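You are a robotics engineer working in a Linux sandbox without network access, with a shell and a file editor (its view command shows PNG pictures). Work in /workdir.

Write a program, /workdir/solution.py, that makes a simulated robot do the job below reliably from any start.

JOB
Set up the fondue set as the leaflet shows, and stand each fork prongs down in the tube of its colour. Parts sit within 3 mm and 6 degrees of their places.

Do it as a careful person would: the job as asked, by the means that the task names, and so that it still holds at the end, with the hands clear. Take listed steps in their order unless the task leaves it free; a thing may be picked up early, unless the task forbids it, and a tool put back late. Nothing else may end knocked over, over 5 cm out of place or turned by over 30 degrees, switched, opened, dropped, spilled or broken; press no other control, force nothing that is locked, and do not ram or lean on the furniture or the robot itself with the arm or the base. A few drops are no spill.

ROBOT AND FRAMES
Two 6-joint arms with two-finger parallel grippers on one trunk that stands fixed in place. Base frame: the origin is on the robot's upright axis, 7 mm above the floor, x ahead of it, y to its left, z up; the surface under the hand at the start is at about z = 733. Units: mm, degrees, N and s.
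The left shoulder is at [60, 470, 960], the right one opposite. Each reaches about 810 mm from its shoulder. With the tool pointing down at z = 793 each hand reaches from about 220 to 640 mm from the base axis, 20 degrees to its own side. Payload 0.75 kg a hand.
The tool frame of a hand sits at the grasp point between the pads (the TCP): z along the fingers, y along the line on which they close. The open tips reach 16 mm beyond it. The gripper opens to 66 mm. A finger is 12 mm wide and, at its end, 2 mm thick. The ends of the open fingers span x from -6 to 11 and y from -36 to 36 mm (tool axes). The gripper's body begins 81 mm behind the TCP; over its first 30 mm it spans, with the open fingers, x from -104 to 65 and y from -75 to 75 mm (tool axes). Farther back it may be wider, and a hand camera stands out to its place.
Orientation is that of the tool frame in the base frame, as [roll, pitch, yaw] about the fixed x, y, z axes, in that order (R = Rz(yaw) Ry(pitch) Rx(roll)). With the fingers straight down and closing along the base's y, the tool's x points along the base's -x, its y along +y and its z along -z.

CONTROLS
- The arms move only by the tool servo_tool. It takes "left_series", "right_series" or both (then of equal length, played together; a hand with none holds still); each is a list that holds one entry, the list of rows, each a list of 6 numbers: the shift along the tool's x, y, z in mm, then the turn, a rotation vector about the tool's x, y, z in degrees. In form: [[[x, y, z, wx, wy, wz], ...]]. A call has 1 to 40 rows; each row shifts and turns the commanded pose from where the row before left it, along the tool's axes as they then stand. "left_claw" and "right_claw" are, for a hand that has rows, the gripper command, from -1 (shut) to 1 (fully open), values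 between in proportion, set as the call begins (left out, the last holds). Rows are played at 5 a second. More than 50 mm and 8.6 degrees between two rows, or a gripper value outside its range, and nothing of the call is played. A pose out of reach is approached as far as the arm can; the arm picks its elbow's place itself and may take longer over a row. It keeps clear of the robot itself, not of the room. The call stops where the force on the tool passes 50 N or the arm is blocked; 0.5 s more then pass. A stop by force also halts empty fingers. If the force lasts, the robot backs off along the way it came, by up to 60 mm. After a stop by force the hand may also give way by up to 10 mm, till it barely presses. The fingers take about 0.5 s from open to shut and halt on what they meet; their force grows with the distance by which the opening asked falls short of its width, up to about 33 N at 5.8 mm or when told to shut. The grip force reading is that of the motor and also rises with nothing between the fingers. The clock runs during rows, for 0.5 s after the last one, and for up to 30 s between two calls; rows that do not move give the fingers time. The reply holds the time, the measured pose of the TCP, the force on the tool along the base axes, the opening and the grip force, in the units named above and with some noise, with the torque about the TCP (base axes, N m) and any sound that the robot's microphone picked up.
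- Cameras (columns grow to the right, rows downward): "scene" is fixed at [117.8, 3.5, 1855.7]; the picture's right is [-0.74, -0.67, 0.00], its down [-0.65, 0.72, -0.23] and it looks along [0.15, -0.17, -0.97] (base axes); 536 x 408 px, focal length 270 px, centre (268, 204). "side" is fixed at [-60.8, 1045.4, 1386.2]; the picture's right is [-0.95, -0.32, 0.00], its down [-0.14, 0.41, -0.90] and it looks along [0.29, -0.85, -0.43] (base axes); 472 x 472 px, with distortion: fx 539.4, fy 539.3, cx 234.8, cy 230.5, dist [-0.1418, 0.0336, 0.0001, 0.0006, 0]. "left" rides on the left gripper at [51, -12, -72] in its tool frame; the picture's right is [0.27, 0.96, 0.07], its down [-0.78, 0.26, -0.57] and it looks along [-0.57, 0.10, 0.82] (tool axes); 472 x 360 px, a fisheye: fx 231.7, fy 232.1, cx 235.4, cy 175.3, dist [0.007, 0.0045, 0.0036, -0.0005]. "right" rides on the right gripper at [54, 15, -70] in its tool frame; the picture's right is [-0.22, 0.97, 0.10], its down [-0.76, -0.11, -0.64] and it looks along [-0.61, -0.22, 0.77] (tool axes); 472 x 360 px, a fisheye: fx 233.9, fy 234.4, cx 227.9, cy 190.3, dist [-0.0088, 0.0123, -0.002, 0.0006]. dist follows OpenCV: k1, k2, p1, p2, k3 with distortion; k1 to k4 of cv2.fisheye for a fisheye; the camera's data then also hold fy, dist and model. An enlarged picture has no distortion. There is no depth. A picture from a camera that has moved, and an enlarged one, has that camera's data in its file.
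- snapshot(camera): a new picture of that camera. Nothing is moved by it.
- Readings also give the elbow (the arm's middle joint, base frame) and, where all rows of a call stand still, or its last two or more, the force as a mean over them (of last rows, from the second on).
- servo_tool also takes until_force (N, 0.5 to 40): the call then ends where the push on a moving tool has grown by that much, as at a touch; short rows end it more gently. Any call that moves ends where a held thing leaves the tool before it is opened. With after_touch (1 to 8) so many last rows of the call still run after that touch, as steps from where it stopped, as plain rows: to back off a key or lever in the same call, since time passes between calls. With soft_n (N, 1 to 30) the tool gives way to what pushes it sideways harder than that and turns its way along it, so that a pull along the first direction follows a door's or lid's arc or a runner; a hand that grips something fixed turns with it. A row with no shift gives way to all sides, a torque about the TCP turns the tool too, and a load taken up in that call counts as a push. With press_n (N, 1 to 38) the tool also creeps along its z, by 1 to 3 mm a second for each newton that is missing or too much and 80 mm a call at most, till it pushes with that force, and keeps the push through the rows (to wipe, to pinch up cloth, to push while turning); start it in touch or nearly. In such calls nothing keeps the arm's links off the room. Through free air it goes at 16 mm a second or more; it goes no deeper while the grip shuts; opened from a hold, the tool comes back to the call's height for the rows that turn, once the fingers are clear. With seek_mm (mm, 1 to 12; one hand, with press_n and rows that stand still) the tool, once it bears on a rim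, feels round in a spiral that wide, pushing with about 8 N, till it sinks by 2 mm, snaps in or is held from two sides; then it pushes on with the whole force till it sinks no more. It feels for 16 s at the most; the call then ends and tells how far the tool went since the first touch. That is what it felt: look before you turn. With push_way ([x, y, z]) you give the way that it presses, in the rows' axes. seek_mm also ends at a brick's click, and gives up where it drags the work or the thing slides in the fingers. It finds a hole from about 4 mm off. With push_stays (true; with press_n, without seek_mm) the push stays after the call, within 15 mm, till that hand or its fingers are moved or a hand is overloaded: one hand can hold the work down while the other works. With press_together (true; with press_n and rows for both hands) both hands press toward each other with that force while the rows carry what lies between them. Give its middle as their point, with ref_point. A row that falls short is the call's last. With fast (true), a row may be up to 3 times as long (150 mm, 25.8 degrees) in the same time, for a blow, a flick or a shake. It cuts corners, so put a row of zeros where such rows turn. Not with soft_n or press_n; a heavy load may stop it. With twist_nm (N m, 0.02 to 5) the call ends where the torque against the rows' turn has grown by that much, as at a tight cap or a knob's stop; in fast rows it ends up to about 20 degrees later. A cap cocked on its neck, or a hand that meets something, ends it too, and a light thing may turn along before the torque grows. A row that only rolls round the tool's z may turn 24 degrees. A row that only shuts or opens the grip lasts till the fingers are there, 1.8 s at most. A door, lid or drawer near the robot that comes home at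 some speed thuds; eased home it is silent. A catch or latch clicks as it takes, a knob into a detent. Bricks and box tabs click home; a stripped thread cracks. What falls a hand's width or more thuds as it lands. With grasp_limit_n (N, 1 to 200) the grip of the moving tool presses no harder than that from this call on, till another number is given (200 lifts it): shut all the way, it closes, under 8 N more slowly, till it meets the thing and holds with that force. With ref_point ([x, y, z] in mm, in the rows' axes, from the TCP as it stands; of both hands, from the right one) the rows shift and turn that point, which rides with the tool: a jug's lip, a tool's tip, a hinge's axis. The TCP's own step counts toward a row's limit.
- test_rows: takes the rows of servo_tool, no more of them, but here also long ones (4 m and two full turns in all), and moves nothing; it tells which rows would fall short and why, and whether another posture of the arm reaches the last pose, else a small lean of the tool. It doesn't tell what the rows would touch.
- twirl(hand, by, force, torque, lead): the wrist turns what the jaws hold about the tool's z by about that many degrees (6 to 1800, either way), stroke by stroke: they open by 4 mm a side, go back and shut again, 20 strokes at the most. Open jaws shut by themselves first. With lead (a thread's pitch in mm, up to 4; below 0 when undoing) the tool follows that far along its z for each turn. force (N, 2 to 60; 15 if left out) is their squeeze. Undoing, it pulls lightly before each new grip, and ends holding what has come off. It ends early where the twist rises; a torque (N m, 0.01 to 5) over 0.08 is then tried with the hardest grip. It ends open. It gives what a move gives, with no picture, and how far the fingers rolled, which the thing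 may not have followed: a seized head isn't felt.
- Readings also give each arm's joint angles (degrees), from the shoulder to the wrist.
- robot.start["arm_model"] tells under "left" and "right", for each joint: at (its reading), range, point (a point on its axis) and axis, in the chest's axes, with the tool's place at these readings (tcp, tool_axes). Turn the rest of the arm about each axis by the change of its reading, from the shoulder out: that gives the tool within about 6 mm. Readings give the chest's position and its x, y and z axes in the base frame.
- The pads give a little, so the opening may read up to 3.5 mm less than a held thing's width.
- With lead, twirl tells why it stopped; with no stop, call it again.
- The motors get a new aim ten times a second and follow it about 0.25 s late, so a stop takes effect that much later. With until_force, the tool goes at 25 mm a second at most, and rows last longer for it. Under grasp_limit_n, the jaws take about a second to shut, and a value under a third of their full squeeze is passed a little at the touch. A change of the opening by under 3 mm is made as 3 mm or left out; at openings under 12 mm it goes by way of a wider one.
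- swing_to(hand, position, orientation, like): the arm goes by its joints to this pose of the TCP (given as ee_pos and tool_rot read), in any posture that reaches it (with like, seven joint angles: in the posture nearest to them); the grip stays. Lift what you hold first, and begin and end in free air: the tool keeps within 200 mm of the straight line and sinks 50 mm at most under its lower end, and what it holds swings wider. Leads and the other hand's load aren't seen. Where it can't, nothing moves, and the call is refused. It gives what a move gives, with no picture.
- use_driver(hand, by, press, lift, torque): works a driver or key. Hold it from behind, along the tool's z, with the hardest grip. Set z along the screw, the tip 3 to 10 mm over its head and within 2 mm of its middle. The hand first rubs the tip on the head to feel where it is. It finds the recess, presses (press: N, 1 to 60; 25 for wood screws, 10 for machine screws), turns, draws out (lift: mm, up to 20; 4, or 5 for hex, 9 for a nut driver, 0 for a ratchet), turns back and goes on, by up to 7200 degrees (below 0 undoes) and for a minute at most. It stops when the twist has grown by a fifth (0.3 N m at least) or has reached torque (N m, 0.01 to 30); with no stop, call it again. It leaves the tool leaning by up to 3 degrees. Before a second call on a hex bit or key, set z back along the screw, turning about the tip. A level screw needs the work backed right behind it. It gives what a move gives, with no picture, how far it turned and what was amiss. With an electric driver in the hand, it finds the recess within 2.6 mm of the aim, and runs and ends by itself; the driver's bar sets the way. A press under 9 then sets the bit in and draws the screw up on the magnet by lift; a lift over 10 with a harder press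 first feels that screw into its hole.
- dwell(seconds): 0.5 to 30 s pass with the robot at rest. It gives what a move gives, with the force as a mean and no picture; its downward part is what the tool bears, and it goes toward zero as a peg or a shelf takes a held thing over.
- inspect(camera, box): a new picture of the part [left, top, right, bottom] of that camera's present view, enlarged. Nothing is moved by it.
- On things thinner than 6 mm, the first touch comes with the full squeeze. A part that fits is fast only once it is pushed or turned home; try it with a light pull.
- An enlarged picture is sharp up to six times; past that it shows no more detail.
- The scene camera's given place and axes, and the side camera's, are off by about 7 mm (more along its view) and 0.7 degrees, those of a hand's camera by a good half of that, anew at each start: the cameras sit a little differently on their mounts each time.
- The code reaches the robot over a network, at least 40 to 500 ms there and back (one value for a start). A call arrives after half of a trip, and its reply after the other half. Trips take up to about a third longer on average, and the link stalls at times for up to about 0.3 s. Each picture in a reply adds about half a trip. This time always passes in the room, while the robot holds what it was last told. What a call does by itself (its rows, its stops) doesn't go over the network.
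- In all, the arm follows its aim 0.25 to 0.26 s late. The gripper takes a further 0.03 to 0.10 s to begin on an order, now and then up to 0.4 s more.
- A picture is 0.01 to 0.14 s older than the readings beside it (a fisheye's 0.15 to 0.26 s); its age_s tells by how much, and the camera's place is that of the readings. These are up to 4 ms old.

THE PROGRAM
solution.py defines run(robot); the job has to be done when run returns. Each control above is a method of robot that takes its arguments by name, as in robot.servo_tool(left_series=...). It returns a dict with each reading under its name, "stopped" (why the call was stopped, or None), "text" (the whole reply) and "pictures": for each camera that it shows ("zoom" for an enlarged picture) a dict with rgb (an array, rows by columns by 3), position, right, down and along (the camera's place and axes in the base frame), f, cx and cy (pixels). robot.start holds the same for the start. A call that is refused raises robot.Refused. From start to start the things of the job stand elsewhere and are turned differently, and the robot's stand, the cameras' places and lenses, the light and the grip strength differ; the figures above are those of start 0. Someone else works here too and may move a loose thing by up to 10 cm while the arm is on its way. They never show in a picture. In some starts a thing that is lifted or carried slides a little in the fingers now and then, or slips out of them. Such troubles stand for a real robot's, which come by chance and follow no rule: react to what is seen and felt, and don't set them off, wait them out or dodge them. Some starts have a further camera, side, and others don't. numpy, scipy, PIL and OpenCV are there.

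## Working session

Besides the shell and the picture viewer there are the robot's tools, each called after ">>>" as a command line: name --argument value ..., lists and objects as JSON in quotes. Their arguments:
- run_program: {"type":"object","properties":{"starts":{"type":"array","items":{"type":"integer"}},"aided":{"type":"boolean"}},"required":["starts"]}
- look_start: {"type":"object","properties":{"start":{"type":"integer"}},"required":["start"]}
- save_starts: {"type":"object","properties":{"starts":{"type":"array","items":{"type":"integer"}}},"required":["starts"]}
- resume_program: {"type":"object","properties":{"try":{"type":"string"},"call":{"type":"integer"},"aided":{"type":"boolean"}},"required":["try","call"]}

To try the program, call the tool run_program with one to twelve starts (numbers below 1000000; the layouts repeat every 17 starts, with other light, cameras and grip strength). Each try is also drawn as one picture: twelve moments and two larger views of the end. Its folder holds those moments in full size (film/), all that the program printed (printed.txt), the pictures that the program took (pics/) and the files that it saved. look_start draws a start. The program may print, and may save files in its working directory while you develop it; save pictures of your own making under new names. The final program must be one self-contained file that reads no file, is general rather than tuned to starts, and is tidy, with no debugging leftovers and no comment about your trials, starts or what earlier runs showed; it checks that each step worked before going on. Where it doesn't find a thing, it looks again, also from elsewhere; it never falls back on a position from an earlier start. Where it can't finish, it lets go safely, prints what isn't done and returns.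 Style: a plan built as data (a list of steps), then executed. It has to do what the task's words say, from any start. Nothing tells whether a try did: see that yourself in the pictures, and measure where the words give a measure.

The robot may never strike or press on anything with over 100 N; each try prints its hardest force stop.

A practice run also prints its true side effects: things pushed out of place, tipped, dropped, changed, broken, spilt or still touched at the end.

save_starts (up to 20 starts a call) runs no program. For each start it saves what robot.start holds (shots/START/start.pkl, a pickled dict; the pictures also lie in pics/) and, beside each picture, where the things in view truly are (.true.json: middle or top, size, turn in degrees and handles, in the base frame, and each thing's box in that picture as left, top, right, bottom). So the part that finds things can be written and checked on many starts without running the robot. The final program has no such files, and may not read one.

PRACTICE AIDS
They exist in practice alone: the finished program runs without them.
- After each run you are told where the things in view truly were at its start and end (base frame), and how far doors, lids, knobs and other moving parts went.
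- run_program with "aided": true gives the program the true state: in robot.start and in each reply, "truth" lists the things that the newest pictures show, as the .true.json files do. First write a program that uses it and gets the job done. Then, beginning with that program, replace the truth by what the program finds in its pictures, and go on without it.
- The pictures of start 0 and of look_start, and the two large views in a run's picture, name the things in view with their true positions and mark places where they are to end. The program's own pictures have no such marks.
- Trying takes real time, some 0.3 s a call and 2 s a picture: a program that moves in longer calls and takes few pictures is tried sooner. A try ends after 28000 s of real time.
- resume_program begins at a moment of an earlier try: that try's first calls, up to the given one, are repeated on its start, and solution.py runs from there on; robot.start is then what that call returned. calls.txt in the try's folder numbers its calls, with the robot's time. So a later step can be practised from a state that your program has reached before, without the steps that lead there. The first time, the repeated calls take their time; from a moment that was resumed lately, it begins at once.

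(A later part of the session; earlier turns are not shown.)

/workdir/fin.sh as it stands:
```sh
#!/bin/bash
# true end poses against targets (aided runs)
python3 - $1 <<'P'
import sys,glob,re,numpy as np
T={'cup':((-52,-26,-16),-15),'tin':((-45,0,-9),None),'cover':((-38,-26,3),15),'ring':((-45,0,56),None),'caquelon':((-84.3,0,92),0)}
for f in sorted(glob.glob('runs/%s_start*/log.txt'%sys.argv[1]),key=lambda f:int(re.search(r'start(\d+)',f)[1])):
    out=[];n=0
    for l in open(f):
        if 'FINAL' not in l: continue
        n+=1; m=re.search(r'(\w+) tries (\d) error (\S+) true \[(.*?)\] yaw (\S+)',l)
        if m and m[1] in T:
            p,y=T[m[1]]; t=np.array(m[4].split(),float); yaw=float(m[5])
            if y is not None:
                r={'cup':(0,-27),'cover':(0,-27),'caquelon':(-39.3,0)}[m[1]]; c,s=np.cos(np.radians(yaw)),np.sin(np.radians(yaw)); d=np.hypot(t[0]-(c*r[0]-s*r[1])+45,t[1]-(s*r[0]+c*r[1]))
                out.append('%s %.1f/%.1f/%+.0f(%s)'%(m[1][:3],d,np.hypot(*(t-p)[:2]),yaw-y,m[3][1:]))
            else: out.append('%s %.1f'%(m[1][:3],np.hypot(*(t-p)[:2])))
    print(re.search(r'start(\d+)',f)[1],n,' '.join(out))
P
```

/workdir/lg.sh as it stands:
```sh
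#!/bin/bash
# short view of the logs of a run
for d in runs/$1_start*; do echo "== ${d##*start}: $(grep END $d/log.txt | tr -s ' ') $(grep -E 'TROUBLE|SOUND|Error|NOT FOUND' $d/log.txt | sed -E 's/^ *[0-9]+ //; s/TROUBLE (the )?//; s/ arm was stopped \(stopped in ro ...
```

>>> run_program --starts '[101,105,74,110,111,112,113,114,115,116]' --aided true

```text
start 101: the program ran to its end; ended at 1821 s after 1073 calls; force stops 0; side effects: none; picture: runs/056_start101/film.png
truly, at the start (base frame, mm): slate slab middle [549.0, -128.0, 781.0], turned -108.0 degrees; burner cup middle [362.0, -114.0, 749.0], turned -102.0 degrees; fuel paste tin middle [321.0, -301.0, 752.0], turned -157.0 degrees; burner cover middle [378.0, 32.0, 745.0], turned 105.0 degrees; stove leg middle [337.0, -377.0, 787.0], turned -7.0 degrees; stove leg middle [332.0, -419.0, 787.0], turned 129.0 degrees; stove leg middle [327.0, -461.0, 787.0], turned -21.0 degrees; iron ring middle [617.0, 174.0, 752.0], turned 95.0 degrees; small caquelon middle [554.0, -388.0, 771.0], turned -28.0 degrees; long fork middle [319.0, 204.0, 744.0], turned 84.0 degrees; long fork middle [350.0, 212.0, 744.0], turned -95.0 degrees; long fork middle [419.0, 212.0, 744.0], turned -85.0 degrees; long fork middle [471.0, 154.0, 744.0], turned 84.0 degrees; leg block middle [332.0, -419.0, 750.0], turned -96.0 degrees; wooden rest middle [620.0, 176.0, 744.0], turned -108.0 degrees
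truly, at the end (base frame, mm): slate slab middle [601.0, -175.0, 781.0], turned -108.0 degrees; burner cup middle [592.0, -116.0, 766.0], turned -124.0 degrees; fuel paste tin middle [614.0, -132.0, 773.0], turned -83.0 degrees; burner cover middle [587.0, -132.0, 784.0], turned -91.0 degrees; stove leg middle [565.0, -176.0, 799.0], turned -61.0 degrees; stove leg middle [600.0, -67.0, 799.0], turned 42.0 degrees; stove leg middle [678.0, -152.0, 799.0], turned -111.0 degrees; iron ring middle [614.0, -132.0, 837.0], turned 12.0 degrees; small caquelon middle [627.0, -95.0, 873.0], turned -108.0 degrees; long fork middle [635.0, -300.0, 857.0], turned 147.0 degrees; long fork middle [508.0, -259.0, 857.0], turned 132.0 degrees; long fork middle [591.0, -293.0, 857.0], turned -89.0 degrees; long fork middle [549.0, -271.0, 857.0], turned 148.0 degrees; leg block middle [330.0, -420.0, 750.0], turned -95.0 degrees
The fondue set is set up.

start 105: the program ran to its end; ended at 1711 s after 1101 calls; force stops 0; side effects: none; picture: runs/056_start105/film.png
truly, at the start (base frame, mm): slate slab middle [547.0, -91.0, 776.0], turned 177.0 degrees; burner cup middle [296.0, -63.0, 743.0], turned 179.0 degrees; fuel paste tin middle [285.0, -183.0, 746.0], turned -112.0 degrees; burner cover middle [326.0, 72.0, 740.0], turned 14.0 degrees; stove leg middle [269.0, -297.0, 782.0], turned 29.0 degrees; stove leg middle [276.0, -338.0, 782.0], turned 55.0 degrees; stove leg middle [283.0, -379.0, 782.0], turned -73.0 degrees; iron ring middle [542.0, 241.0, 747.0], turned -71.0 degrees; small caquelon middle [504.0, -301.0, 766.0], turned -160.0 degrees; long fork middle [246.0, 277.0, 738.0], turned -93.0 degrees; long fork middle [316.0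, 297.0, 738.0], turned 88.0 degrees; long fork middle [403.0, 296.0, 738.0], turned 83.0 degrees; long fork middle [349.0, 297.0, 738.0], turned -95.0 degrees; leg block middle [276.0, -338.0, 745.0], turned -81.0 degrees; wooden rest middle [538.0, 238.0, 738.0], turned -92.0 degrees
truly, at the end (base frame, mm): slate slab middle [547.0, -91.0, 776.0], turned 177.0 degrees; burner cup middle [601.0, -67.0, 760.0], turned 162.0 degrees; fuel paste tin middle [592.0, -93.0, 767.0], turned 35.0 degrees; burner cover middle [585.0, -66.0, 779.0], turned -168.0 degrees; stove leg middle [651.0, -64.0, 794.0], turned 137.0 degrees; stove leg middle [537.0, -57.0, 794.0], turned -153.0 degrees; stove leg middle [589.0, -160.0, 794.0], turned -127.0 degrees; iron ring middle [593.0, -93.0, 832.0], turned -64.0 degrees; small caquelon middle [631.0, -96.0, 868.0], turned 176.0 degrees; long fork middle [435.0, -148.0, 852.0], turned -61.0 degrees; long fork middle [444.0, -20.0, 852.0], turned 69.0 degrees; long fork middle [434.0, -105.0, 852.0], turned 160.0 degrees; long fork middle [436.0, -68.0, 851.0], turned 177.0 degrees
The fondue set is set up.

start 74: the program ran to its end; ended at 1949 s after 1062 calls; force stops 0; side effects: none; picture: runs/056_start74/film.png
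truly, at the start (base frame, mm): slate slab middle [547.0, -30.0, 781.0], turned -83.0 degrees; burner cup middle [344.0, -82.0, 749.0], turned 34.0 degrees; fuel paste tin middle [441.0, -241.0, 752.0], turned -77.0 degrees; burner cover middle [313.0, 98.0, 745.0], turned 12.0 degrees; stove leg middle [455.0, -372.0, 787.0], turned -111.0 degrees; stove leg middle [464.0, -413.0, 787.0], turned 32.0 degrees; stove leg middle [473.0, -454.0, 787.0], turned -16.0 degrees; iron ring middle [604.0, 241.0, 752.0], turned 108.0 degrees; small caquelon middle [628.0, -323.0, 771.0], turned -5.0 degrees; long fork middle [381.0, 231.0, 744.0], turned -90.0 degrees; long fork middle [338.0, 303.0, 744.0], turned 94.0 degrees; long fork middle [305.0, 322.0, 744.0], turned 93.0 degrees; long fork middle [438.0, 260.0, 744.0], turned -90.0 degrees; wooden rest middle [602.0, 244.0, 744.0], turned -94.0 degrees
truly, at the end (base frame, mm): slate slab middle [546.0, -29.0, 781.0], turned -83.0 degrees; burner cup middle [515.0, 19.0, 766.0], turned -99.0 degrees; fuel paste tin middle [540.0, 15.0, 773.0], turned -9.0 degrees; burner cover middle [516.0, 5.0, 784.0], turned -68.0 degrees; stove leg middle [606.0, 24.0, 799.0], turned -72.0 degrees; stove leg middle [500.0, 67.0, 799.0], turned 131.0 degrees; stove leg middle [515.0, -46.0, 799.0], turned 85.0 degrees; iron ring middle [541.0, 14.0, 837.0], turned 37.0 degrees; small caquelon middle [536.0, 54.0, 873.0], turned -82.0 degrees; long fork middle [626.0, -128.0, 857.0], turned 172.0 degrees; long fork middle [496.0, -148.0, 857.0], turned 158.0 degrees; long fork middle [585.0, -134.0, 857.0], turned 156.0 degrees; long fork middle [543.0, -147.0, 857.0], turned -81.0 degrees
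The fondue set is set up.

start 110: the program ran to its end; ended at 1859 s after 1060 calls; force stops 0; side effects: none; picture: runs/056_start110/film.png
truly, at the start (base frame, mm): slate slab middle [553.0, -72.0, 778.0], turned -84.0 degrees; burner cup middle [324.0, -60.0, 746.0], turned -71.0 degrees; fuel paste tin middle [343.0, -275.0, 749.0], turned 35.0 degrees; burner cover middle [381.0, 43.0, 742.0], turned 24.0 degrees; stove leg middle [350.0, -390.0, 784.0], turned -95.0 degrees; stove leg middle [340.0, -431.0, 784.0], turned 130.0 degrees; stove leg middle [329.0, -471.0, 784.0], turned -102.0 degrees; iron ring middle [564.0, 224.0, 749.0], turned 83.0 degrees; small caquelon middle [600.0, -397.0, 768.0], turned -7.0 degrees; long fork middle [276.0, 312.0, 741.0], turned 97.0 degrees; long fork middle [322.0, 255.0, 741.0], turned 93.0 degrees; long fork middle [380.0, 244.0, 741.0], turned 86.0 degrees; long fork middle [433.0, 269.0, 741.0], turned 76.0 degrees
truly, at the end (base frame, mm): slate slab middle [555.0, -72.0, 778.0], turned -84.0 degrees; burner cup middle [524.0, -22.0, 763.0], turned -100.0 degrees; fuel paste tin middle [551.0, -27.0, 770.0], turned 176.0 degrees; burner cover middle [524.0, -37.0, 781.0], turned -69.0 degrees; stove leg middle [523.0, -87.0, 796.0], turned -3.0 degrees; stove leg middle [511.0, 26.0, 796.0], turned 1.0 degrees; stove leg middle [615.0, -20.0, 796.0], turned 158.0 degrees; iron ring middle [550.0, -27.0, 834.0], turned 36.0 degrees; small caquelon middle [547.0, 12.0, 870.0], turned -84.0 degrees; long fork middle [635.0, -178.0, 854.0], turned -112.0 degrees; long fork middle [495.0, -190.0, 854.0], turned -84.0 degrees; long fork middle [592.0, -181.0, 854.0], turned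 -98.0 degrees; long fork middle [545.0, -179.0, 854.0], turned -83.0 degrees; leg block middle [339.0, -430.0, 747.0], turned -105.0 degrees
The fondue set is set up.

start 111: the program ran to its end; ended at 1900 s after 1006 calls; force stops 0; side effects: none; picture: runs/056_start111/film.png
truly, at the start (base frame, mm): slate slab middle [534.0, -162.0, 774.0], turned -38.0 degrees; burner cup middle [326.0, -186.0, 742.0], turned 163.0 degrees; fuel paste tin middle [277.0, -350.0, 745.0], turned -77.0 degrees; burner cover middle [322.0, -28.0, 738.0], turned -7.0 degrees; stove leg middle [299.0, -434.0, 780.0], turned 160.0 degrees; stove leg middle [289.0, -475.0, 780.0], turned -79.0 degrees; stove leg middle [280.0, -516.0, 780.0], turned 171.0 degrees; iron ring middle [575.0, 72.0, 745.0], turned 78.0 degrees; small caquelon middle [549.0, -533.0, 764.0], turned 73.0 degrees; long fork middle [338.0, 198.0, 737.0], turned -82.0 degrees; long fork middle [424.0, 104.0, 737.0], turned 88.0 degrees; long fork middle [376.0, 202.0, 737.0], turned 100.0 degrees; long fork middle [273.0, 189.0, 737.0], turned -90.0 degrees; leg block middle [289.0, -475.0, 743.0], turned -103.0 degrees; wooden rest middle [572.0, 72.0, 737.0], turned -95.0 degrees
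truly, at the end (base frame, mm): slate slab middle [526.0, -216.0, 774.0], turned -38.0 degrees; burner cup middle [470.0, -205.0, 759.0], turned -53.0 degrees; fuel paste tin middle [491.0, -189.0, 766.0], turned 21.0 degrees; burner cover middle [480.0, -214.0, 777.0], turned -23.0 degrees; stove leg middle [425.0, -180.0, 792.0], turned 150.0 degrees; stove leg middle [516.0, -250.0, 792.0], turned -105.0 degrees; stove leg middle [532.0, -136.0, 792.0], turned 24.0 degrees; iron ring middle [491.0, -189.0, 830.0], turned -38.0 degrees; small caquelon middle [461.0, -166.0, 866.0], turned -38.0 degrees; long fork middle [659.0, -235.0, 850.0], turned -110.0 degrees; long fork middle [579.0, -337.0, 850.0], turned -96.0 degrees; long fork middle [627.0, -273.0, 850.0], turned -96.0 degrees; long fork middle [597.0, -302.0, 850.0], turned -97.0 degrees; leg block middle [289.0, -475.0, 743.0], turned -104.0 degrees
The fondue set is set up.

start 112: the program ran to its end; ended at 1704 s after 1100 calls; force stops 0; side effects: none; picture: runs/056_start112/film.png
truly, at the start (base frame, mm): slate slab middle [589.0, -117.0, 780.0], turned -91.0 degrees; burner cup middle [346.0, -156.0, 747.0], turned 173.0 degrees; fuel paste tin middle [451.0, -310.0, 750.0], turned -51.0 degrees; burner cover middle [358.0, -29.0, 744.0], turned 57.0 degrees; stove leg middle [467.0, -402.0, 786.0], turned -102.0 degrees; stove leg middle [468.0, -444.0, 786.0], turned 35.0 degrees; stove leg middle [469.0, -486.0, 786.0], turned 162.0 degrees; iron ring middle [623.0, 125.0, 751.0], turned 100.0 degrees; small caquelon middle [716.0, -427.0, 770.0], turned 2.0 degrees; long fork middle [424.0, 169.0, 742.0], turned -101.0 degrees; long fork middle [396.0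, 185.0, 742.0], turned -95.0 degrees; long fork middle [282.0, 171.0, 742.0], turned -87.0 degrees; long fork middle [333.0, 225.0, 742.0], turned -73.0 degrees; leg block middle [468.0, -444.0, 749.0], turned -89.0 degrees; wooden rest middle [625.0, 130.0, 742.0], turned -104.0 degrees
truly, at the end (base frame, mm): slate slab middle [589.0, -117.0, 780.0], turned -91.0 degrees; burner cup middle [564.0, -65.0, 764.0], turned -107.0 degrees; fuel paste tin middle [590.0, -73.0, 771.0], turned 23.0 degrees; burner cover middle [563.0, -79.0, 783.0], turned -76.0 degrees; stove leg middle [656.0, -74.0, 798.0], turned -14.0 degrees; stove leg middle [559.0, -14.0, 798.0], turned 121.0 degrees; stove leg middle [556.0, -128.0, 798.0], turned 138.0 degrees; iron ring middle [591.0, -72.0, 836.0], turned 29.0 degrees; small caquelon middle [592.0, -33.0, 872.0], turned -91.0 degrees; long fork middle [648.0, -228.0, 856.0], turned 164.0 degrees; long fork middle [521.0, -226.0, 856.0], turned 134.0 degrees; long fork middle [611.0, -226.0, 856.0], turned 149.0 degrees; long fork middle [565.0, -223.0, 856.0], turned -91.0 degrees
The fondue set is set up.

start 113: the program ran to its end; ended at 1834 s after 1197 calls; force stops 0; side effects: none; picture: runs/056_start113/film.png
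truly, at the start (base frame, mm): slate slab middle [603.0, -80.0, 782.0], turned -89.0 degrees; burner cup middle [427.0, -173.0, 749.0], turned 102.0 degrees; fuel paste tin middle [283.0, -184.0, 752.0], turned -94.0 degrees; burner cover middle [373.0, -43.0, 746.0], turned -12.0 degrees; stove leg middle [371.0, -355.0, 788.0], turned -54.0 degrees; stove leg middle [389.0, -393.0, 788.0], turned 44.0 degrees; stove leg middle [408.0, -430.0, 788.0], turned 103.0 degrees; iron ring middle [548.0, 250.0, 753.0], turned -65.0 degrees; small caquelon middle [583.0, -382.0, 772.0], turned 50.0 degrees; long fork middle [366.0, 249.0, 744.0], turned -98.0 degrees; long fork middle [268.0, 284.0, 744.0], turned 96.0 degrees; long fork middle [309.0, 263.0, 744.0], turned -81.0 degrees; long fork middle [422.0, 274.0, 744.0], turned 93.0 degrees; leg block middle [389.0, -393.0, 751.0], turned -64.0 degrees; wooden rest middle [551.0, 252.0, 744.0], turned -85.0 degrees
truly, at the end (base frame, mm): slate slab middle [603.0, -80.0, 782.0], turned -89.0 degrees; burner cup middle [576.0, -28.0, 766.0], turned -106.0 degrees; fuel paste tin middle [601.0, -36.0, 773.0], turned 131.0 degrees; burner cover middle [575.0, -45.0, 785.0], turned -73.0 degrees; stove leg middle [668.0, -34.0, 800.0], turned 40.0 degrees; stove leg middle [568.0, 22.0, 800.0], turned -131.0 degrees; stove leg middle [570.0, -93.0, 800.0], turned -145.0 degrees; iron ring middle [603.0, -35.0, 838.0], turned -89.0 degrees; small caquelon middle [603.0, 5.0, 874.0], turned -89.0 degrees; long fork middle [671.0, -188.0, 858.0], turned 165.0 degrees; long fork middle [539.0, -199.0, 858.0], turned 135.0 degrees; long fork middle [622.0, -191.0, 858.0], turned -105.0 degrees; long fork middle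 [580.0, -188.0, 858.0], turned -82.0 degrees
The fondue set is set up.

start 114: the program ran to its end; ended at 1854 s after 1204 calls; force stops 0; side effects: none; picture: runs/056_start114/film.png
truly, at the start (base frame, mm): slate slab middle [593.0, -117.0, 782.0], turned -89.0 degrees; burner cup middle [368.0, -137.0, 749.0], turned 144.0 degrees; fuel paste tin middle [352.0, -282.0, 752.0], turned 106.0 degrees; burner cover middle [357.0, 0.0, 746.0], turned -82.0 degrees; stove leg middle [389.0, -476.0, 788.0], turned -102.0 degrees; stove leg middle [363.0, -509.0, 788.0], turned -85.0 degrees; stove leg middle [336.0, -542.0, 788.0], turned -9.0 degrees; iron ring middle [547.0, 158.0, 753.0], turned 125.0 degrees; small caquelon middle [565.0, -406.0, 772.0], turned -179.0 degrees; long fork middle [360.0, 208.0, 744.0], turned -94.0 degrees; long fork middle [407.0, 202.0, 744.0], turned -89.0 degrees; long fork middle [325.0, 198.0, 744.0], turned -89.0 degrees; long fork middle [445.0, 208.0, 744.0], turned -93.0 degrees; wooden rest middle [547.0, 160.0, 744.0], turned -78.0 degrees; leg block middle [363.0, -509.0, 751.0], turned -128.0 degrees
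truly, at the end (base frame, mm): slate slab middle [614.0, -189.0, 782.0], turned -89.0 degrees; burner cup middle [587.0, -137.0, 766.0], turned -105.0 degrees; fuel paste tin middle [613.0, -143.0, 773.0], turned 45.0 degrees; burner cover middle [587.0, -151.0, 785.0], turned -74.0 degrees; stove leg middle [581.0, -202.0, 800.0], turned -22.0 degrees; stove leg middle [580.0, -88.0, 800.0], turned -105.0 degrees; stove leg middle [680.0, -144.0, 800.0], turned -88.0 degrees; iron ring middle [518.0, 29.0, 741.0], turned 169.0 degrees; small caquelon middle [565.0, -406.0, 772.0], turned -179.0 degrees; long fork middle [685.0, -302.0, 858.0], turned -120.0 degrees; long fork middle [554.0, -302.0, 858.0], turned -89.0 degrees; long fork middle [643.0, -303.0, 857.0], turned -104.0 degrees; long fork middle [598.0, -301.0, 858.0], turned -89.0 degrees; leg block middle [361.0, -507.0, 751.0], turned -131.0 degrees
Not done: set the iron ring on the legs; set the caquelon on the ring.

start 115: the program ran to its end; ended at 2366 s after 1444 calls; force stops 0; side effects: none; picture: runs/056_start115/film.png
truly, at the start (base frame, mm): slate slab middle [582.0, -120.0, 777.0], turned -106.0 degrees; burner cup middle [412.0, -115.0, 745.0], turned 169.0 degrees; fuel paste tin middle [368.0, -243.0, 748.0], turned -42.0 degrees; burner cover middle [393.0, 47.0, 741.0], turned -18.0 degrees; stove leg middle [395.0, -330.0, 783.0], turned 54.0 degrees; stove leg middle [396.0, -372.0, 783.0], turned -57.0 degrees; stove leg middle [397.0, -414.0, 783.0], turned -91.0 degrees; iron ring middle [646.0, 162.0, 748.0], turned -82.0 degrees; small caquelon middle [557.0, -469.0, 767.0], turned 16.0 degrees; long fork middle [406.0, 301.0, 740.0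], turned -105.0 degrees; long fork middle [529.0, 265.0, 740.0], turned 86.0 degrees; long fork middle [473.0, 239.0, 740.0], turned 77.0 degrees; long fork middle [362.0, 266.0, 740.0], turned -94.0 degrees; wooden rest middle [644.0, 161.0, 740.0], turned -93.0 degrees; leg block middle [396.0, -372.0, 746.0], turned -89.0 degrees
truly, at the end (base frame, mm): slate slab middle [583.0, -120.0, 777.0], turned -106.0 degrees; burner cup middle [573.0, -63.0, 762.0], turned -121.0 degrees; fuel paste tin middle [596.0, -76.0, 769.0], turned 17.0 degrees; burner cover middle [570.0, -76.0, 780.0], turned -92.0 degrees; stove leg middle [659.0, -95.0, 795.0], turned 176.0 degrees; stove leg middle [547.0, -123.0, 795.0], turned -156.0 degrees; iron ring middle [596.0, -77.0, 833.0], turned -107.0 degrees; small caquelon middle [607.0, -39.0, 869.0], turned -107.0 degrees; long fork middle [619.0, -246.0, 853.0], turned -91.0 degrees; long fork middle [485.0, -204.0, 853.0], turned 135.0 degrees; long fork middle [577.0, -234.0, 853.0], turned -90.0 degrees; long fork middle [535.0, -222.0, 853.0], turned -92.0 degrees
The fondue set is set up.

start 116: the program ran to its end; ended at 1650 s after 1008 calls; force stops 0; side effects: none; picture: runs/056_start116/film.png
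truly, at the start (base frame, mm): slate slab middle [538.0, -55.0, 783.0], turned -168.0 degrees; burner cup middle [604.0, -226.0, 751.0], turned 100.0 degrees; fuel paste tin middle [336.0, -102.0, 754.0], turned 27.0 degrees; burner cover middle [277.0, 15.0, 747.0], turned 6.0 degrees; stove leg middle [353.0, -265.0, 789.0], turned -135.0 degrees; stove leg middle [345.0, -307.0, 789.0], turned -33.0 degrees; stove leg middle [337.0, -348.0, 789.0], turned 62.0 degrees; iron ring middle [502.0, 176.0, 754.0], turned -84.0 degrees; small caquelon middle [610.0, -434.0, 773.0], turned 125.0 degrees; long fork middle [301.0, 237.0, 746.0], turned -102.0 degrees; long fork middle [392.0, 216.0, 746.0], turned -85.0 degrees; long fork middle [338.0, 117.0, 746.0], turned -95.0 degrees; long fork middle [216.0, 209.0, 746.0], turned -93.0 degrees; leg block middle [345.0, -307.0, 752.0], turned -100.0 degrees; wooden rest middle [498.0, 179.0, 746.0], turned -92.0 degrees
truly, at the end (base frame, mm): slate slab middle [539.0, -55.0, 783.0], turned -168.0 degrees; burner cup middle [585.0, -20.0, 768.0], turned 174.0 degrees; fuel paste tin middle [582.0, -46.0, 775.0], turned 54.0 degrees; burner cover middle [570.0, -22.0, 786.0], turned -153.0 degrees; stove leg middle [520.0, -25.0, 801.0], turned 167.0 degrees; stove leg middle [596.0, -111.0, 801.0], turned -87.0 degrees; stove leg middle [632.0, -2.0, 801.0], turned -35.0 degrees; iron ring middle [583.0, -46.0, 839.0], turned -168.0 degrees; small caquelon middle [622.0, -37.0, 875.0], turned -168.0 degrees; long fork middle [440.0, -142.0, 859.0], turned -63.0 degrees; long fork middle [419.0, -14.0, 859.0], turned -170.0 degrees; long fork middle [435.0, -95.0, 859.0], turned 163.0 degrees; long fork middle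 [425.0, -53.0, 859.0], turned 178.0 degrees
The fondue set is set up.
```

```bash
cd /workdir && ./lg.sh 056 2>&1 | cut -c1-220 | head -80; ./fin.sh 056 | cut -c1-220
```

```text
== 101:  1818 #1073 END real 2191 #38 right camera doesn't show the slab;
   cove* 1.6/1.1;  leg 1.44  offers+1
== 105:  1709 #1101 END real 2107 #246 right stop 5 slip;
    yel 0.58  offers+2
== 110:  1855 #1060 END real 2172 #69 burner cup isn't where it was;
     offers+0
== 111:  1893 #1006 END real 2222 #42 right camera doesn't show the slab;
    caq 0.48 red 0.52  offers+0
== 112:  1703 #1100 END real 2055 
   bloc 4.0/1.3;   offers+3
== 113:  1832 #1197 END real 2318 
   cup* 0.0/1.0;  caq 0.62  offers+6
== 114:  1852 #1204 END real 2116 #41 right camera doesn't show the slab;#518 left stop 9 slip;#547 fingers don't get down to the iron ring;#581 left stop 15 slip;#615 iron ring can't be put down the way it is held;#630 
   rest 5.3/1.4; cup* 0.0/0.6;  cov 0.46  offers+-1
== 115:  2364 #1444 END real 2813 #530 iron ring doesn't come within reach of its place;#683 iron ring doesn't come within reach of its place;
   cup* 0.1/0.7; cove* 2.0/0.4;  caq 0.84 caq 0.66  offers+1
== 116:  1646 #1008 END real 2059 
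   cup* 0.2/1.3;   offers+3
== 74:  1943 #1062 END real 2200 
   cup* 0.1/0.8; rest 6.9/1.1;   offers+1
74 12 cup 1.5/1.3/-1(.39) tin 0.8 cov 0.8/0.7/+0(.11) rin 1.7 caq 1.1/0.7/+1(.26)
101 12 cup 1.2/1.5/-1(.19) tin 0.9 cov 0.9/1.5/+2(.43) rin 0.9 caq 0.2/0.2/+0(.25)
105 12 cup 1.0/1.1/+0(.14) tin 0.4 cov 1.7/1.7/+0(.26) rin 1.1 caq 0.2/0.6/-1(.13)
110 12 cup 0.7/1.1/-1(.31) tin 0.7 cov 1.1/1.2/+0(.12) rin 0.4 caq 0.8/0.8/+0(.23)
111 12 cup 1.1/1.1/+0(.17) tin 0.9 cov 0.8/0.9/+0(.25) rin 0.9 caq 2.4/2.4/+0(.47)
112 12 cup 0.8/0.4/-1(.23) tin 1.0 cov 0.8/0.9/+0(.36) rin 1.2 caq 1.5/1.5/+0(.15)
113 12 cup 0.5/0.5/-2(.28) tin 1.6 cov 2.5/2.9/+1(.50) rin 0.8 caq 1.7/1.7/+0(.62)
114 10 cup 0.2/0.5/-1(.17) tin 1.0 cov 0.5/0.6/+0(.46)
115 12 cup 0.8/0.7/+0(.28) tin 1.0 cov 1.6/1.6/-1(.80) rin 0.6 caq 0.2/0.7/-1(.42)
116 12 cup 1.4/1.3/-3(.41) tin 1.1 cov 0.9/0.8/+0(.18) rin 0.3 caq 0.7/0.7/+0(.43)
```

```bash
cd /workdir && cat lg.sh show.sh; grep -n "ring" runs/056_start114/log.txt | cut -c1-200 | tail -150
```

```text
#!/bin/bash
# short view of the logs of a run
for d in runs/$1_start*; do echo "== ${d##*start}: $(grep END $d/log.txt | tr -s ' ') $(grep -E 'TROUBLE|SOUND|Error|NOT FOUND' $d/log.txt | sed -E 's/^ *[0-9]+ //; s/TROUBLE (the )?//; s/ arm was stopped \(stopped in row/ stop/; s/\((left|right) hand\): (the)?//; s/\(the readings.*//; s/held thing left the tool.*/slip/; s/force on the tool.*/force/; s/ +/ /g' | cut -c1-60 | head -${2:-12} | tr '\n' ';')"; echo "   $(grep -o -E '[a-z]+\*? [0-9./]+ MOVED [0-9. ]+' $d/log.txt | awk '$4>3||/\*/{printf "%s %s/%s; ",$1,$4,$5}' | cut -c1-120) $(grep DONE $d/log.txt | sed -E 's/.*DONE (burner |fuel |stove |iron )?(...).*error ([0-9.]+).*/\2 \3/' | awk '$2>0.45{printf "%s %s ",$1,$2}') offers+$(grep -c -E 'hover (8.5|20.5|12.5|25.5|11.5|9.5|72.5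)' $d/log.txt | awk '{print $1-12}')"; done
#!/bin/bash
# show.sh RUN START FROM TO [exclude-regex] [width]
awk -v a=$3 -v b=$4 '{n=substr($2,2)+0; if(n>=a&&n<=b)print}' runs/$1_start$2/log.txt | grep -v -E "${5:-creep|hover}" | sed -E 's/^ *[0-9]+ //; s/ +/ /g; s/\[ /[/g; s/ \]/]/g; s/belief-true/b-t/; s/score //' | cut -c1-${6:-130}
4:    5 #15 find iron ring (array([554.2, 150.6, 746.2]), 0, 'true [-275.8  -41.2   14.5] yaw -146 tilt 0 belief-true [-1.   0.2 -0.4]')
24:   67 #57 survey slab 0.02/3103, leaf 0.63/1663, caqu 0.72/1270, ring 0.83/1115, rest 0.66/671, bloc 0.65/536, cove 0.84/782, cup 0.82/618, tin 0.88/430, red 0.70/566, yell 0.69/567, gree 0.66/604,
49:  166 #110 survey slab 0.73/3113, leaf 0.63/1663, caqu 0.71/1271, ring 0.84/1115, rest 0.67/671, bloc 0.65/536, cove 0.84/782, cup 0.82/617, tin 0.87/430, red 0.70/566, yell 0.68/567, gree 0.67/600
130:  257 #174 survey slab 0.74/2809, leaf 0.63/1662, caqu 0.72/1271, ring 0.84/1115, rest 0.67/671, bloc 0.65/536, cove 0.84/786, cup* 0.69/558, tin 0.88/430, red 0.71/566, yell 0.69/565, gree 0.66/6
230:  351 #244 survey slab 0.74/2805, leaf 0.63/1662, caqu 0.72/1271, ring 0.84/1115, rest 0.67/671, bloc 0.65/536, cove 0.83/786, cup* 0.72/449, tin* 0.66/368, red 0.72/566, yell 0.69/565, gree 0.65/
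335:  441 #311 survey slab 0.73/2746, leaf 0.63/1662, caqu 0.72/1271, ring 0.84/1115, rest 0.66/671, bloc 0.64/536, cove* 0.69/716, cup* 0.70/133, tin* 0.00/0, red 0.71/566, yell 0.69/565, gree 0.67/5
423:  543 #384 survey slab 0.72/2658, leaf 0.64/1663, caqu 0.72/1271, ring 0.84/1115, rest 0.66/671, bloc 0.66/536, cove* 0.69/716, cup* 0.73/133, tin* 0.00/0, red 0.71/566, yell 0.70/567, gree 0.65/6
492:  624 #442 survey slab 0.73/2587, leaf 0.63/1663, caqu 0.72/1271, ring 0.84/1115, rest 0.67/671, bloc 0.69/536 MOVED 3.0 1.7, cove* 0.69/716, cup* 0.73/133, tin* 0.00/0, red 0.71/566, yell 0.70/56
559:  704 #499 survey slab 0.73/2516, leaf 0.63/1663, caqu 0.72/1271, ring 0.84/1115, rest 0.66/671, bloc 0.65/536, cove* 0.69/716, cup* 0.73/133, tin* 0.00/0, red 0.70/566, yell 0.69/565, gree 0.67/6
560:  704 #499 MOVE iron ring left cost 8.9 grasp 95 [467.7 -38.1 747.6]  real 913
562:  719 #503    pic 109 iron ring score 0.78 len 239 d [ 0.5  0.9  0.1  0.1 -0.2  0.1] 
563:  719 #503    pic 110 iron ring score 0.82 len 293 d [ 0.  0. -0. -0. -0.  0.] 
564:  719 #503    iron ring tilt 0.1 true [-348.1  -60.9   14.5] yaw -146 tilt 0 belief-true [-1.  -3.  -0.2]
568:  725 #508    pic 111 iron ring score 0.79 len 228 d [ 0.1  0.   0.1  0.  -0.1  0. ] 
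569:  725 #508    pic 112 iron ring score 0.83 len 124 d [ 0.   0.   0.1 -0.   0.1  0. ] 
570:  725 #508    iron ring tilt 0.1 true [-348.1  -60.9   14.5] yaw -146 tilt 0 belief-true [-1.  -3.  -0.2]
578:  736 #516    pic 113 iron ring score 0.23 len 133 d [ 0.1  0.6  0.7 -1.1  0.8 -0.2] MISS
579:  736 #516    pic 114 iron ring score 0.50 len 103 d [  2.2  -0.1 -10.4   2.2  -6.    0.7] 
580:  736 #516    iron ring tilt 5.9 true [-350.1  -61.9   37.5] yaw -146 tilt 18 belief-true [-0.5  0.3 13.3]
585:  750 #533 find iron ring (array([525.6,  78.3, 749.2]), 4, 'true [-276.6  -90.2    9.5] yaw -132 tilt 5 belief-true [ 0.4 -2.1  2.3]')
587:  750 #533 MOVE iron ring left cost 8.1 grasp 102 [467.9 -37.9 747.6]  real 965
589:  768 #536    pic 116 iron ring score 0.76 len 572 d [ 0.2 -0.6 -2.1 -1.3  0.2 -0. ] 
590:  768 #536    iron ring tilt 5.3 true [-276.6  -90.2    9.5] yaw -132 tilt 5 belief-true [-0.4 -1.7  0.2]
595:  776 #542    pic 117 iron ring score 0.70 len 153 d [-0.1 -0.1  0.  -0.1 -0.   0. ] 
596:  776 #542    pic 118 iron ring score 0.74 len 632 d [ 0. -0.  0. -0. -0. -0.] 
597:  776 #542    iron ring tilt 5.4 true [-276.6  -90.2    9.5] yaw -132 tilt 5 belief-true [-0.4 -1.6  0.2]
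604:  785 #547 TROUBLE the fingers don't get down to the iron ring
606:  795 #562 survey slab 0.72/2516, leaf 0.63/1663, caqu 0.72/1271, ring 0.81/1137, rest 0.71/919, bloc 0.66/536, cove* 0.69/716, cup* 0.71/133, tin* 0.00/0, red 0.70/566, yell 0.71/565, gree 0.67/5
607:  795 #562 MOVE iron ring left cost 9.5 grasp 150 [477.9 -17.8 747.5]  real 1007
609:  817 #566    pic 120 iron ring score 0.78 len 517 d [0.  0.6 0.1 0.  0.  0. ] 
610:  817 #566    iron ring tilt 5.4 true [-276.6  -90.2    9.5] yaw -132 tilt 5 belief-true [-0.3 -1.7  0.3]
616:  826 #573    pic 121 iron ring score 0.79 len 373 d [-0.  -0.1  0.2 -0.1  0.1  0. ] 
617:  826 #573    pic 122 iron ring score 0.78 len 205 d [-0.  -0.  -0.1 -0.   0.   0. ] 
618:  826 #573    iron ring tilt 5.5 true [-276.6  -90.2    9.5] yaw -132 tilt 5 belief-true [-0.3 -1.7  0.3]
631:  853 #597 find iron ring (array([529. ,  63.3, 747.3]), 4, 'true [-261.5  -86.4    9.5] yaw -132 tilt 6 belief-true [ 0.3 -2.5  0.3]')
633:  853 #597 MOVE iron ring left cost 7.5 grasp 101 [467.8 -37.9 747.5]  real 1062
635:  871 #600    pic 124 iron ring score 0.80 len 575 d [ 0.4  0.1  0.3  1.6 -0.1 -0. ] 
636:  871 #600    iron ring tilt 5.7 true [-261.5  -86.4    9.5] yaw -132 tilt 6 belief-true [ 0.2 -2.4  0.5]
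640:  879 #605    pic 125 iron ring score 0.77 len 575 d [-0.   0.4  0.   0.  -0.   0.1] 
641:  879 #605    pic 126 iron ring score 0.77 len 95 d [-0.2  0.1  0.   0.  -0.  -0. ] 
642:  879 #605    iron ring tilt 5.8 true [-261.5  -86.4    9.5] yaw -132 tilt 6 belief-true [ 0.1 -2.4  0.5]
650:  891 #613    pic 127 iron ring score 0.13 len 225 d [-0.7  1.5 -1.8  1.3 -0.2 -1.3] MISS
651:  891 #613    pic 128 iron ring score 0.05 len 34 d [ 0.2  0.3 -0.2 -0.  -0.2  0. ] MISS
652:  891 #613    iron ring tilt 4.7 true [-263.3  -70.4    2.5] yaw -135 tilt 0 belief-true [  5.3 -15.8  66.2]
653:  891 #615    pic 129 iron ring score 0.12 len 234 d [-1.4  2.2 -1.9  1.  -0.3 -1.7] MISS
654:  891 #615    pic 130 iron ring score 0.52 len 50 d [  6.8  -6.6  -4.  -17.4 -14.9   3.2] 
655:  891 #615    iron ring tilt 27.6 true [-263.3  -70.4    2.5] yaw -135 tilt 0 belief-true [ -4.9 -16.8  64.9]
656:  891 #615 TROUBLE the iron ring can't be put down the way it is held
658:  904 #630 find iron ring (array([542.3,  63.7, 751.6]), 0, 'true [-263.3  -70.4    2.5] yaw -135 tilt 0 belief-true [ 2.6 -5.  11.5]')
661:  904 #630 MOVE iron ring left cost 7.1 grasp 134 [467.7 -37.  747.7]  real 1132
663:  923 #633    pic 132 iron ring score 0.14 len 236 d [-0.5 -1.7 -1.3 -0.1 -0.1 -0.5] MISS
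664:  923 #633    iron ring tilt 0.3 true [-263.3  -70.4    2.5] yaw -135 tilt 0 belief-true [ 2.6 -5.  11.5]
665:  923 #634    pic 133 iron ring score 0.83 len 271 d [ -3.7   2.3 -11.5   0.3   0.3   0.1] 
666:  923 #634    iron ring tilt 0.2 true [-263.3  -70.4    2.5] yaw -135 tilt 0 belief-true [-0.4 -1.8  0. ]
670:  931 #639    pic 134 iron ring score 0.80 len 87 d [-0.3 -0.4  0.2 -0.   0.1 -0.1] 
671:  931 #639    pic 135 iron ring score 0.91 len 85 d [ 0. -0. -0. -0.  0.  0.] 
672:  931 #639    iron ring tilt 0.2 true [-263.3  -70.4    2.5] yaw -135 tilt 0 belief-true [-0.6 -2.1  0.1]
683:  942 #648 TROUBLE the fingers don't get down to the iron ring
686:  952 #663 survey slab 0.72/2516, leaf 0.64/1662, caqu 0.72/1271, ring 0.84/1138, bloc 0.65/536, cove* 0.69/716, cup* 0.71/133, tin* 0.00/0, red 0.71/567, yell 0.69/565, gree 0.65/596, blue 0.69/6
687:  952 #663 MOVE iron ring left cost 18.7 grasp 124 [507.6   3.2 747.7] DRAG real 1194
689:  976 #666    pic 137 iron ring score 0.80 len 568 d [-0.4 -0.2 -0.2 -0.1 -0.   0.1] 
690:  976 #666    iron ring tilt 0.1 true [-263.3  -70.4    2.5] yaw -135 tilt 0 belief-true [-0.8 -2.1 -0. ]
694:  982 #671    pic 138 iron ring score 0.80 len 161 d [ 0.1 -0.4 -0.  -0.  -0.   0. ] 
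695:  982 #671    pic 139 iron ring score 0.80 len 643 d [-0.1 -0.   0.1 -0.   0.  -0. ] 
696:  982 #671    iron ring tilt 0.0 true [-263.3  -70.4    2.5] yaw -135 tilt 0 belief-true [-0.8 -2.3  0. ]
710: 1006 #684    pic 140 iron ring score 0.77 len 885 d [ -0.7 -14.6   1.2   1.6  -1.4   6.4] 
711: 1006 #684    iron ring tilt 6.4 true [-212.9 -104.3   10.5] yaw -98 tilt 7 belief-true [-0.1 -1.9 -0.5]
712: 1017 #686 MOVE iron ring left cost 7.1 grasp 51 [474.2 -30.1 747.8]  real 1254
714: 1030 #690    pic 141 iron ring score 0.81 len 240 d [-0.  -0.4  0.1 -0.   0.   0.1] 
715: 1030 #690    pic 142 iron ring score 0.79 len 282 d [-0.   0.1  0.2  0.2 -0.1  0.1] 
716: 1030 #690    iron ring tilt 6.5 true [-212.9 -104.3   10.5] yaw -98 tilt 7 belief-true [-0.3 -1.8 -0.3]
721: 1038 #696    pic 143 iron ring score 0.79 len 289 d [ 0.2 -0.1 -0.2  0.  -0.  -0. ] 
722: 1038 #696    pic 144 iron ring score 0.80 len 138 d [-0.  -0.   0.1  0.1 -0.   0. ] 
723: 1038 #696    iron ring tilt 6.6 true [-212.9 -104.3   10.5] yaw -98 tilt 7 belief-true [-0.4 -1.9 -0.4]
735: 1062 #718 find iron ring (array([518.1,   6.3, 751.8]), 0, 'true [-219.6  -92.2    2.5] yaw -102 tilt 0 belief-true [ 2.6 -4.3 11.4]')
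862: 1247 #830 survey slab 0.72/2488, leaf 0.64/1630, caqu 0.72/1270, ring 0.75/1130, bloc 0.66/536, cove* 0.69/715, cup* 0.71/133, tin* 0.00/0, red 0.70/567, yell 0.69/567, gree 0.65/601, blue* 0.71/
885: 1290 #859 survey slab 0.72/2485, leaf 0.64/1630, caqu 0.72/1270, ring 0.75/1130, bloc 0.65/536, cove* 0.69/715, cup* 0.70/133, tin* 0.00/0, red 0.70/567, yell 0.69/565, blue* 0.73/150, leg* 0.80/
1009: 1477 #972 survey slab 0.71/2361, leaf 0.63/1630, caqu 0.73/1270, ring 0.75/1130, bloc 0.66/536, cove* 0.69/715, cup* 0.81/135 MOVED 0.0 0.6, tin* 0.00/0, red 0.71/567, yell 0.69/567, gree* 0.66/
1135: 1666 #1087 survey slab 0.71/2240, leaf 0.64/1630, caqu 0.73/1270, ring 0.75/1130, bloc 0.66/536, cove* 0.69/715, cup* 0.79/135, tin* 0.00/0, red 0.69/567, yell* 0.65/139, gree* 0.80/91, blue* 0.
1265: 1852 #1204 survey slab 0.72/2114, leaf 0.64/1630, caqu 0.73/1270, ring 0.74/1130, bloc 0.66/536, cove* 0.69/715, cup* 0.80/135, tin* 0.00/0, red* 0.55/124, yell* 0.80/113, gree* 0.60/91, blue* 0
```

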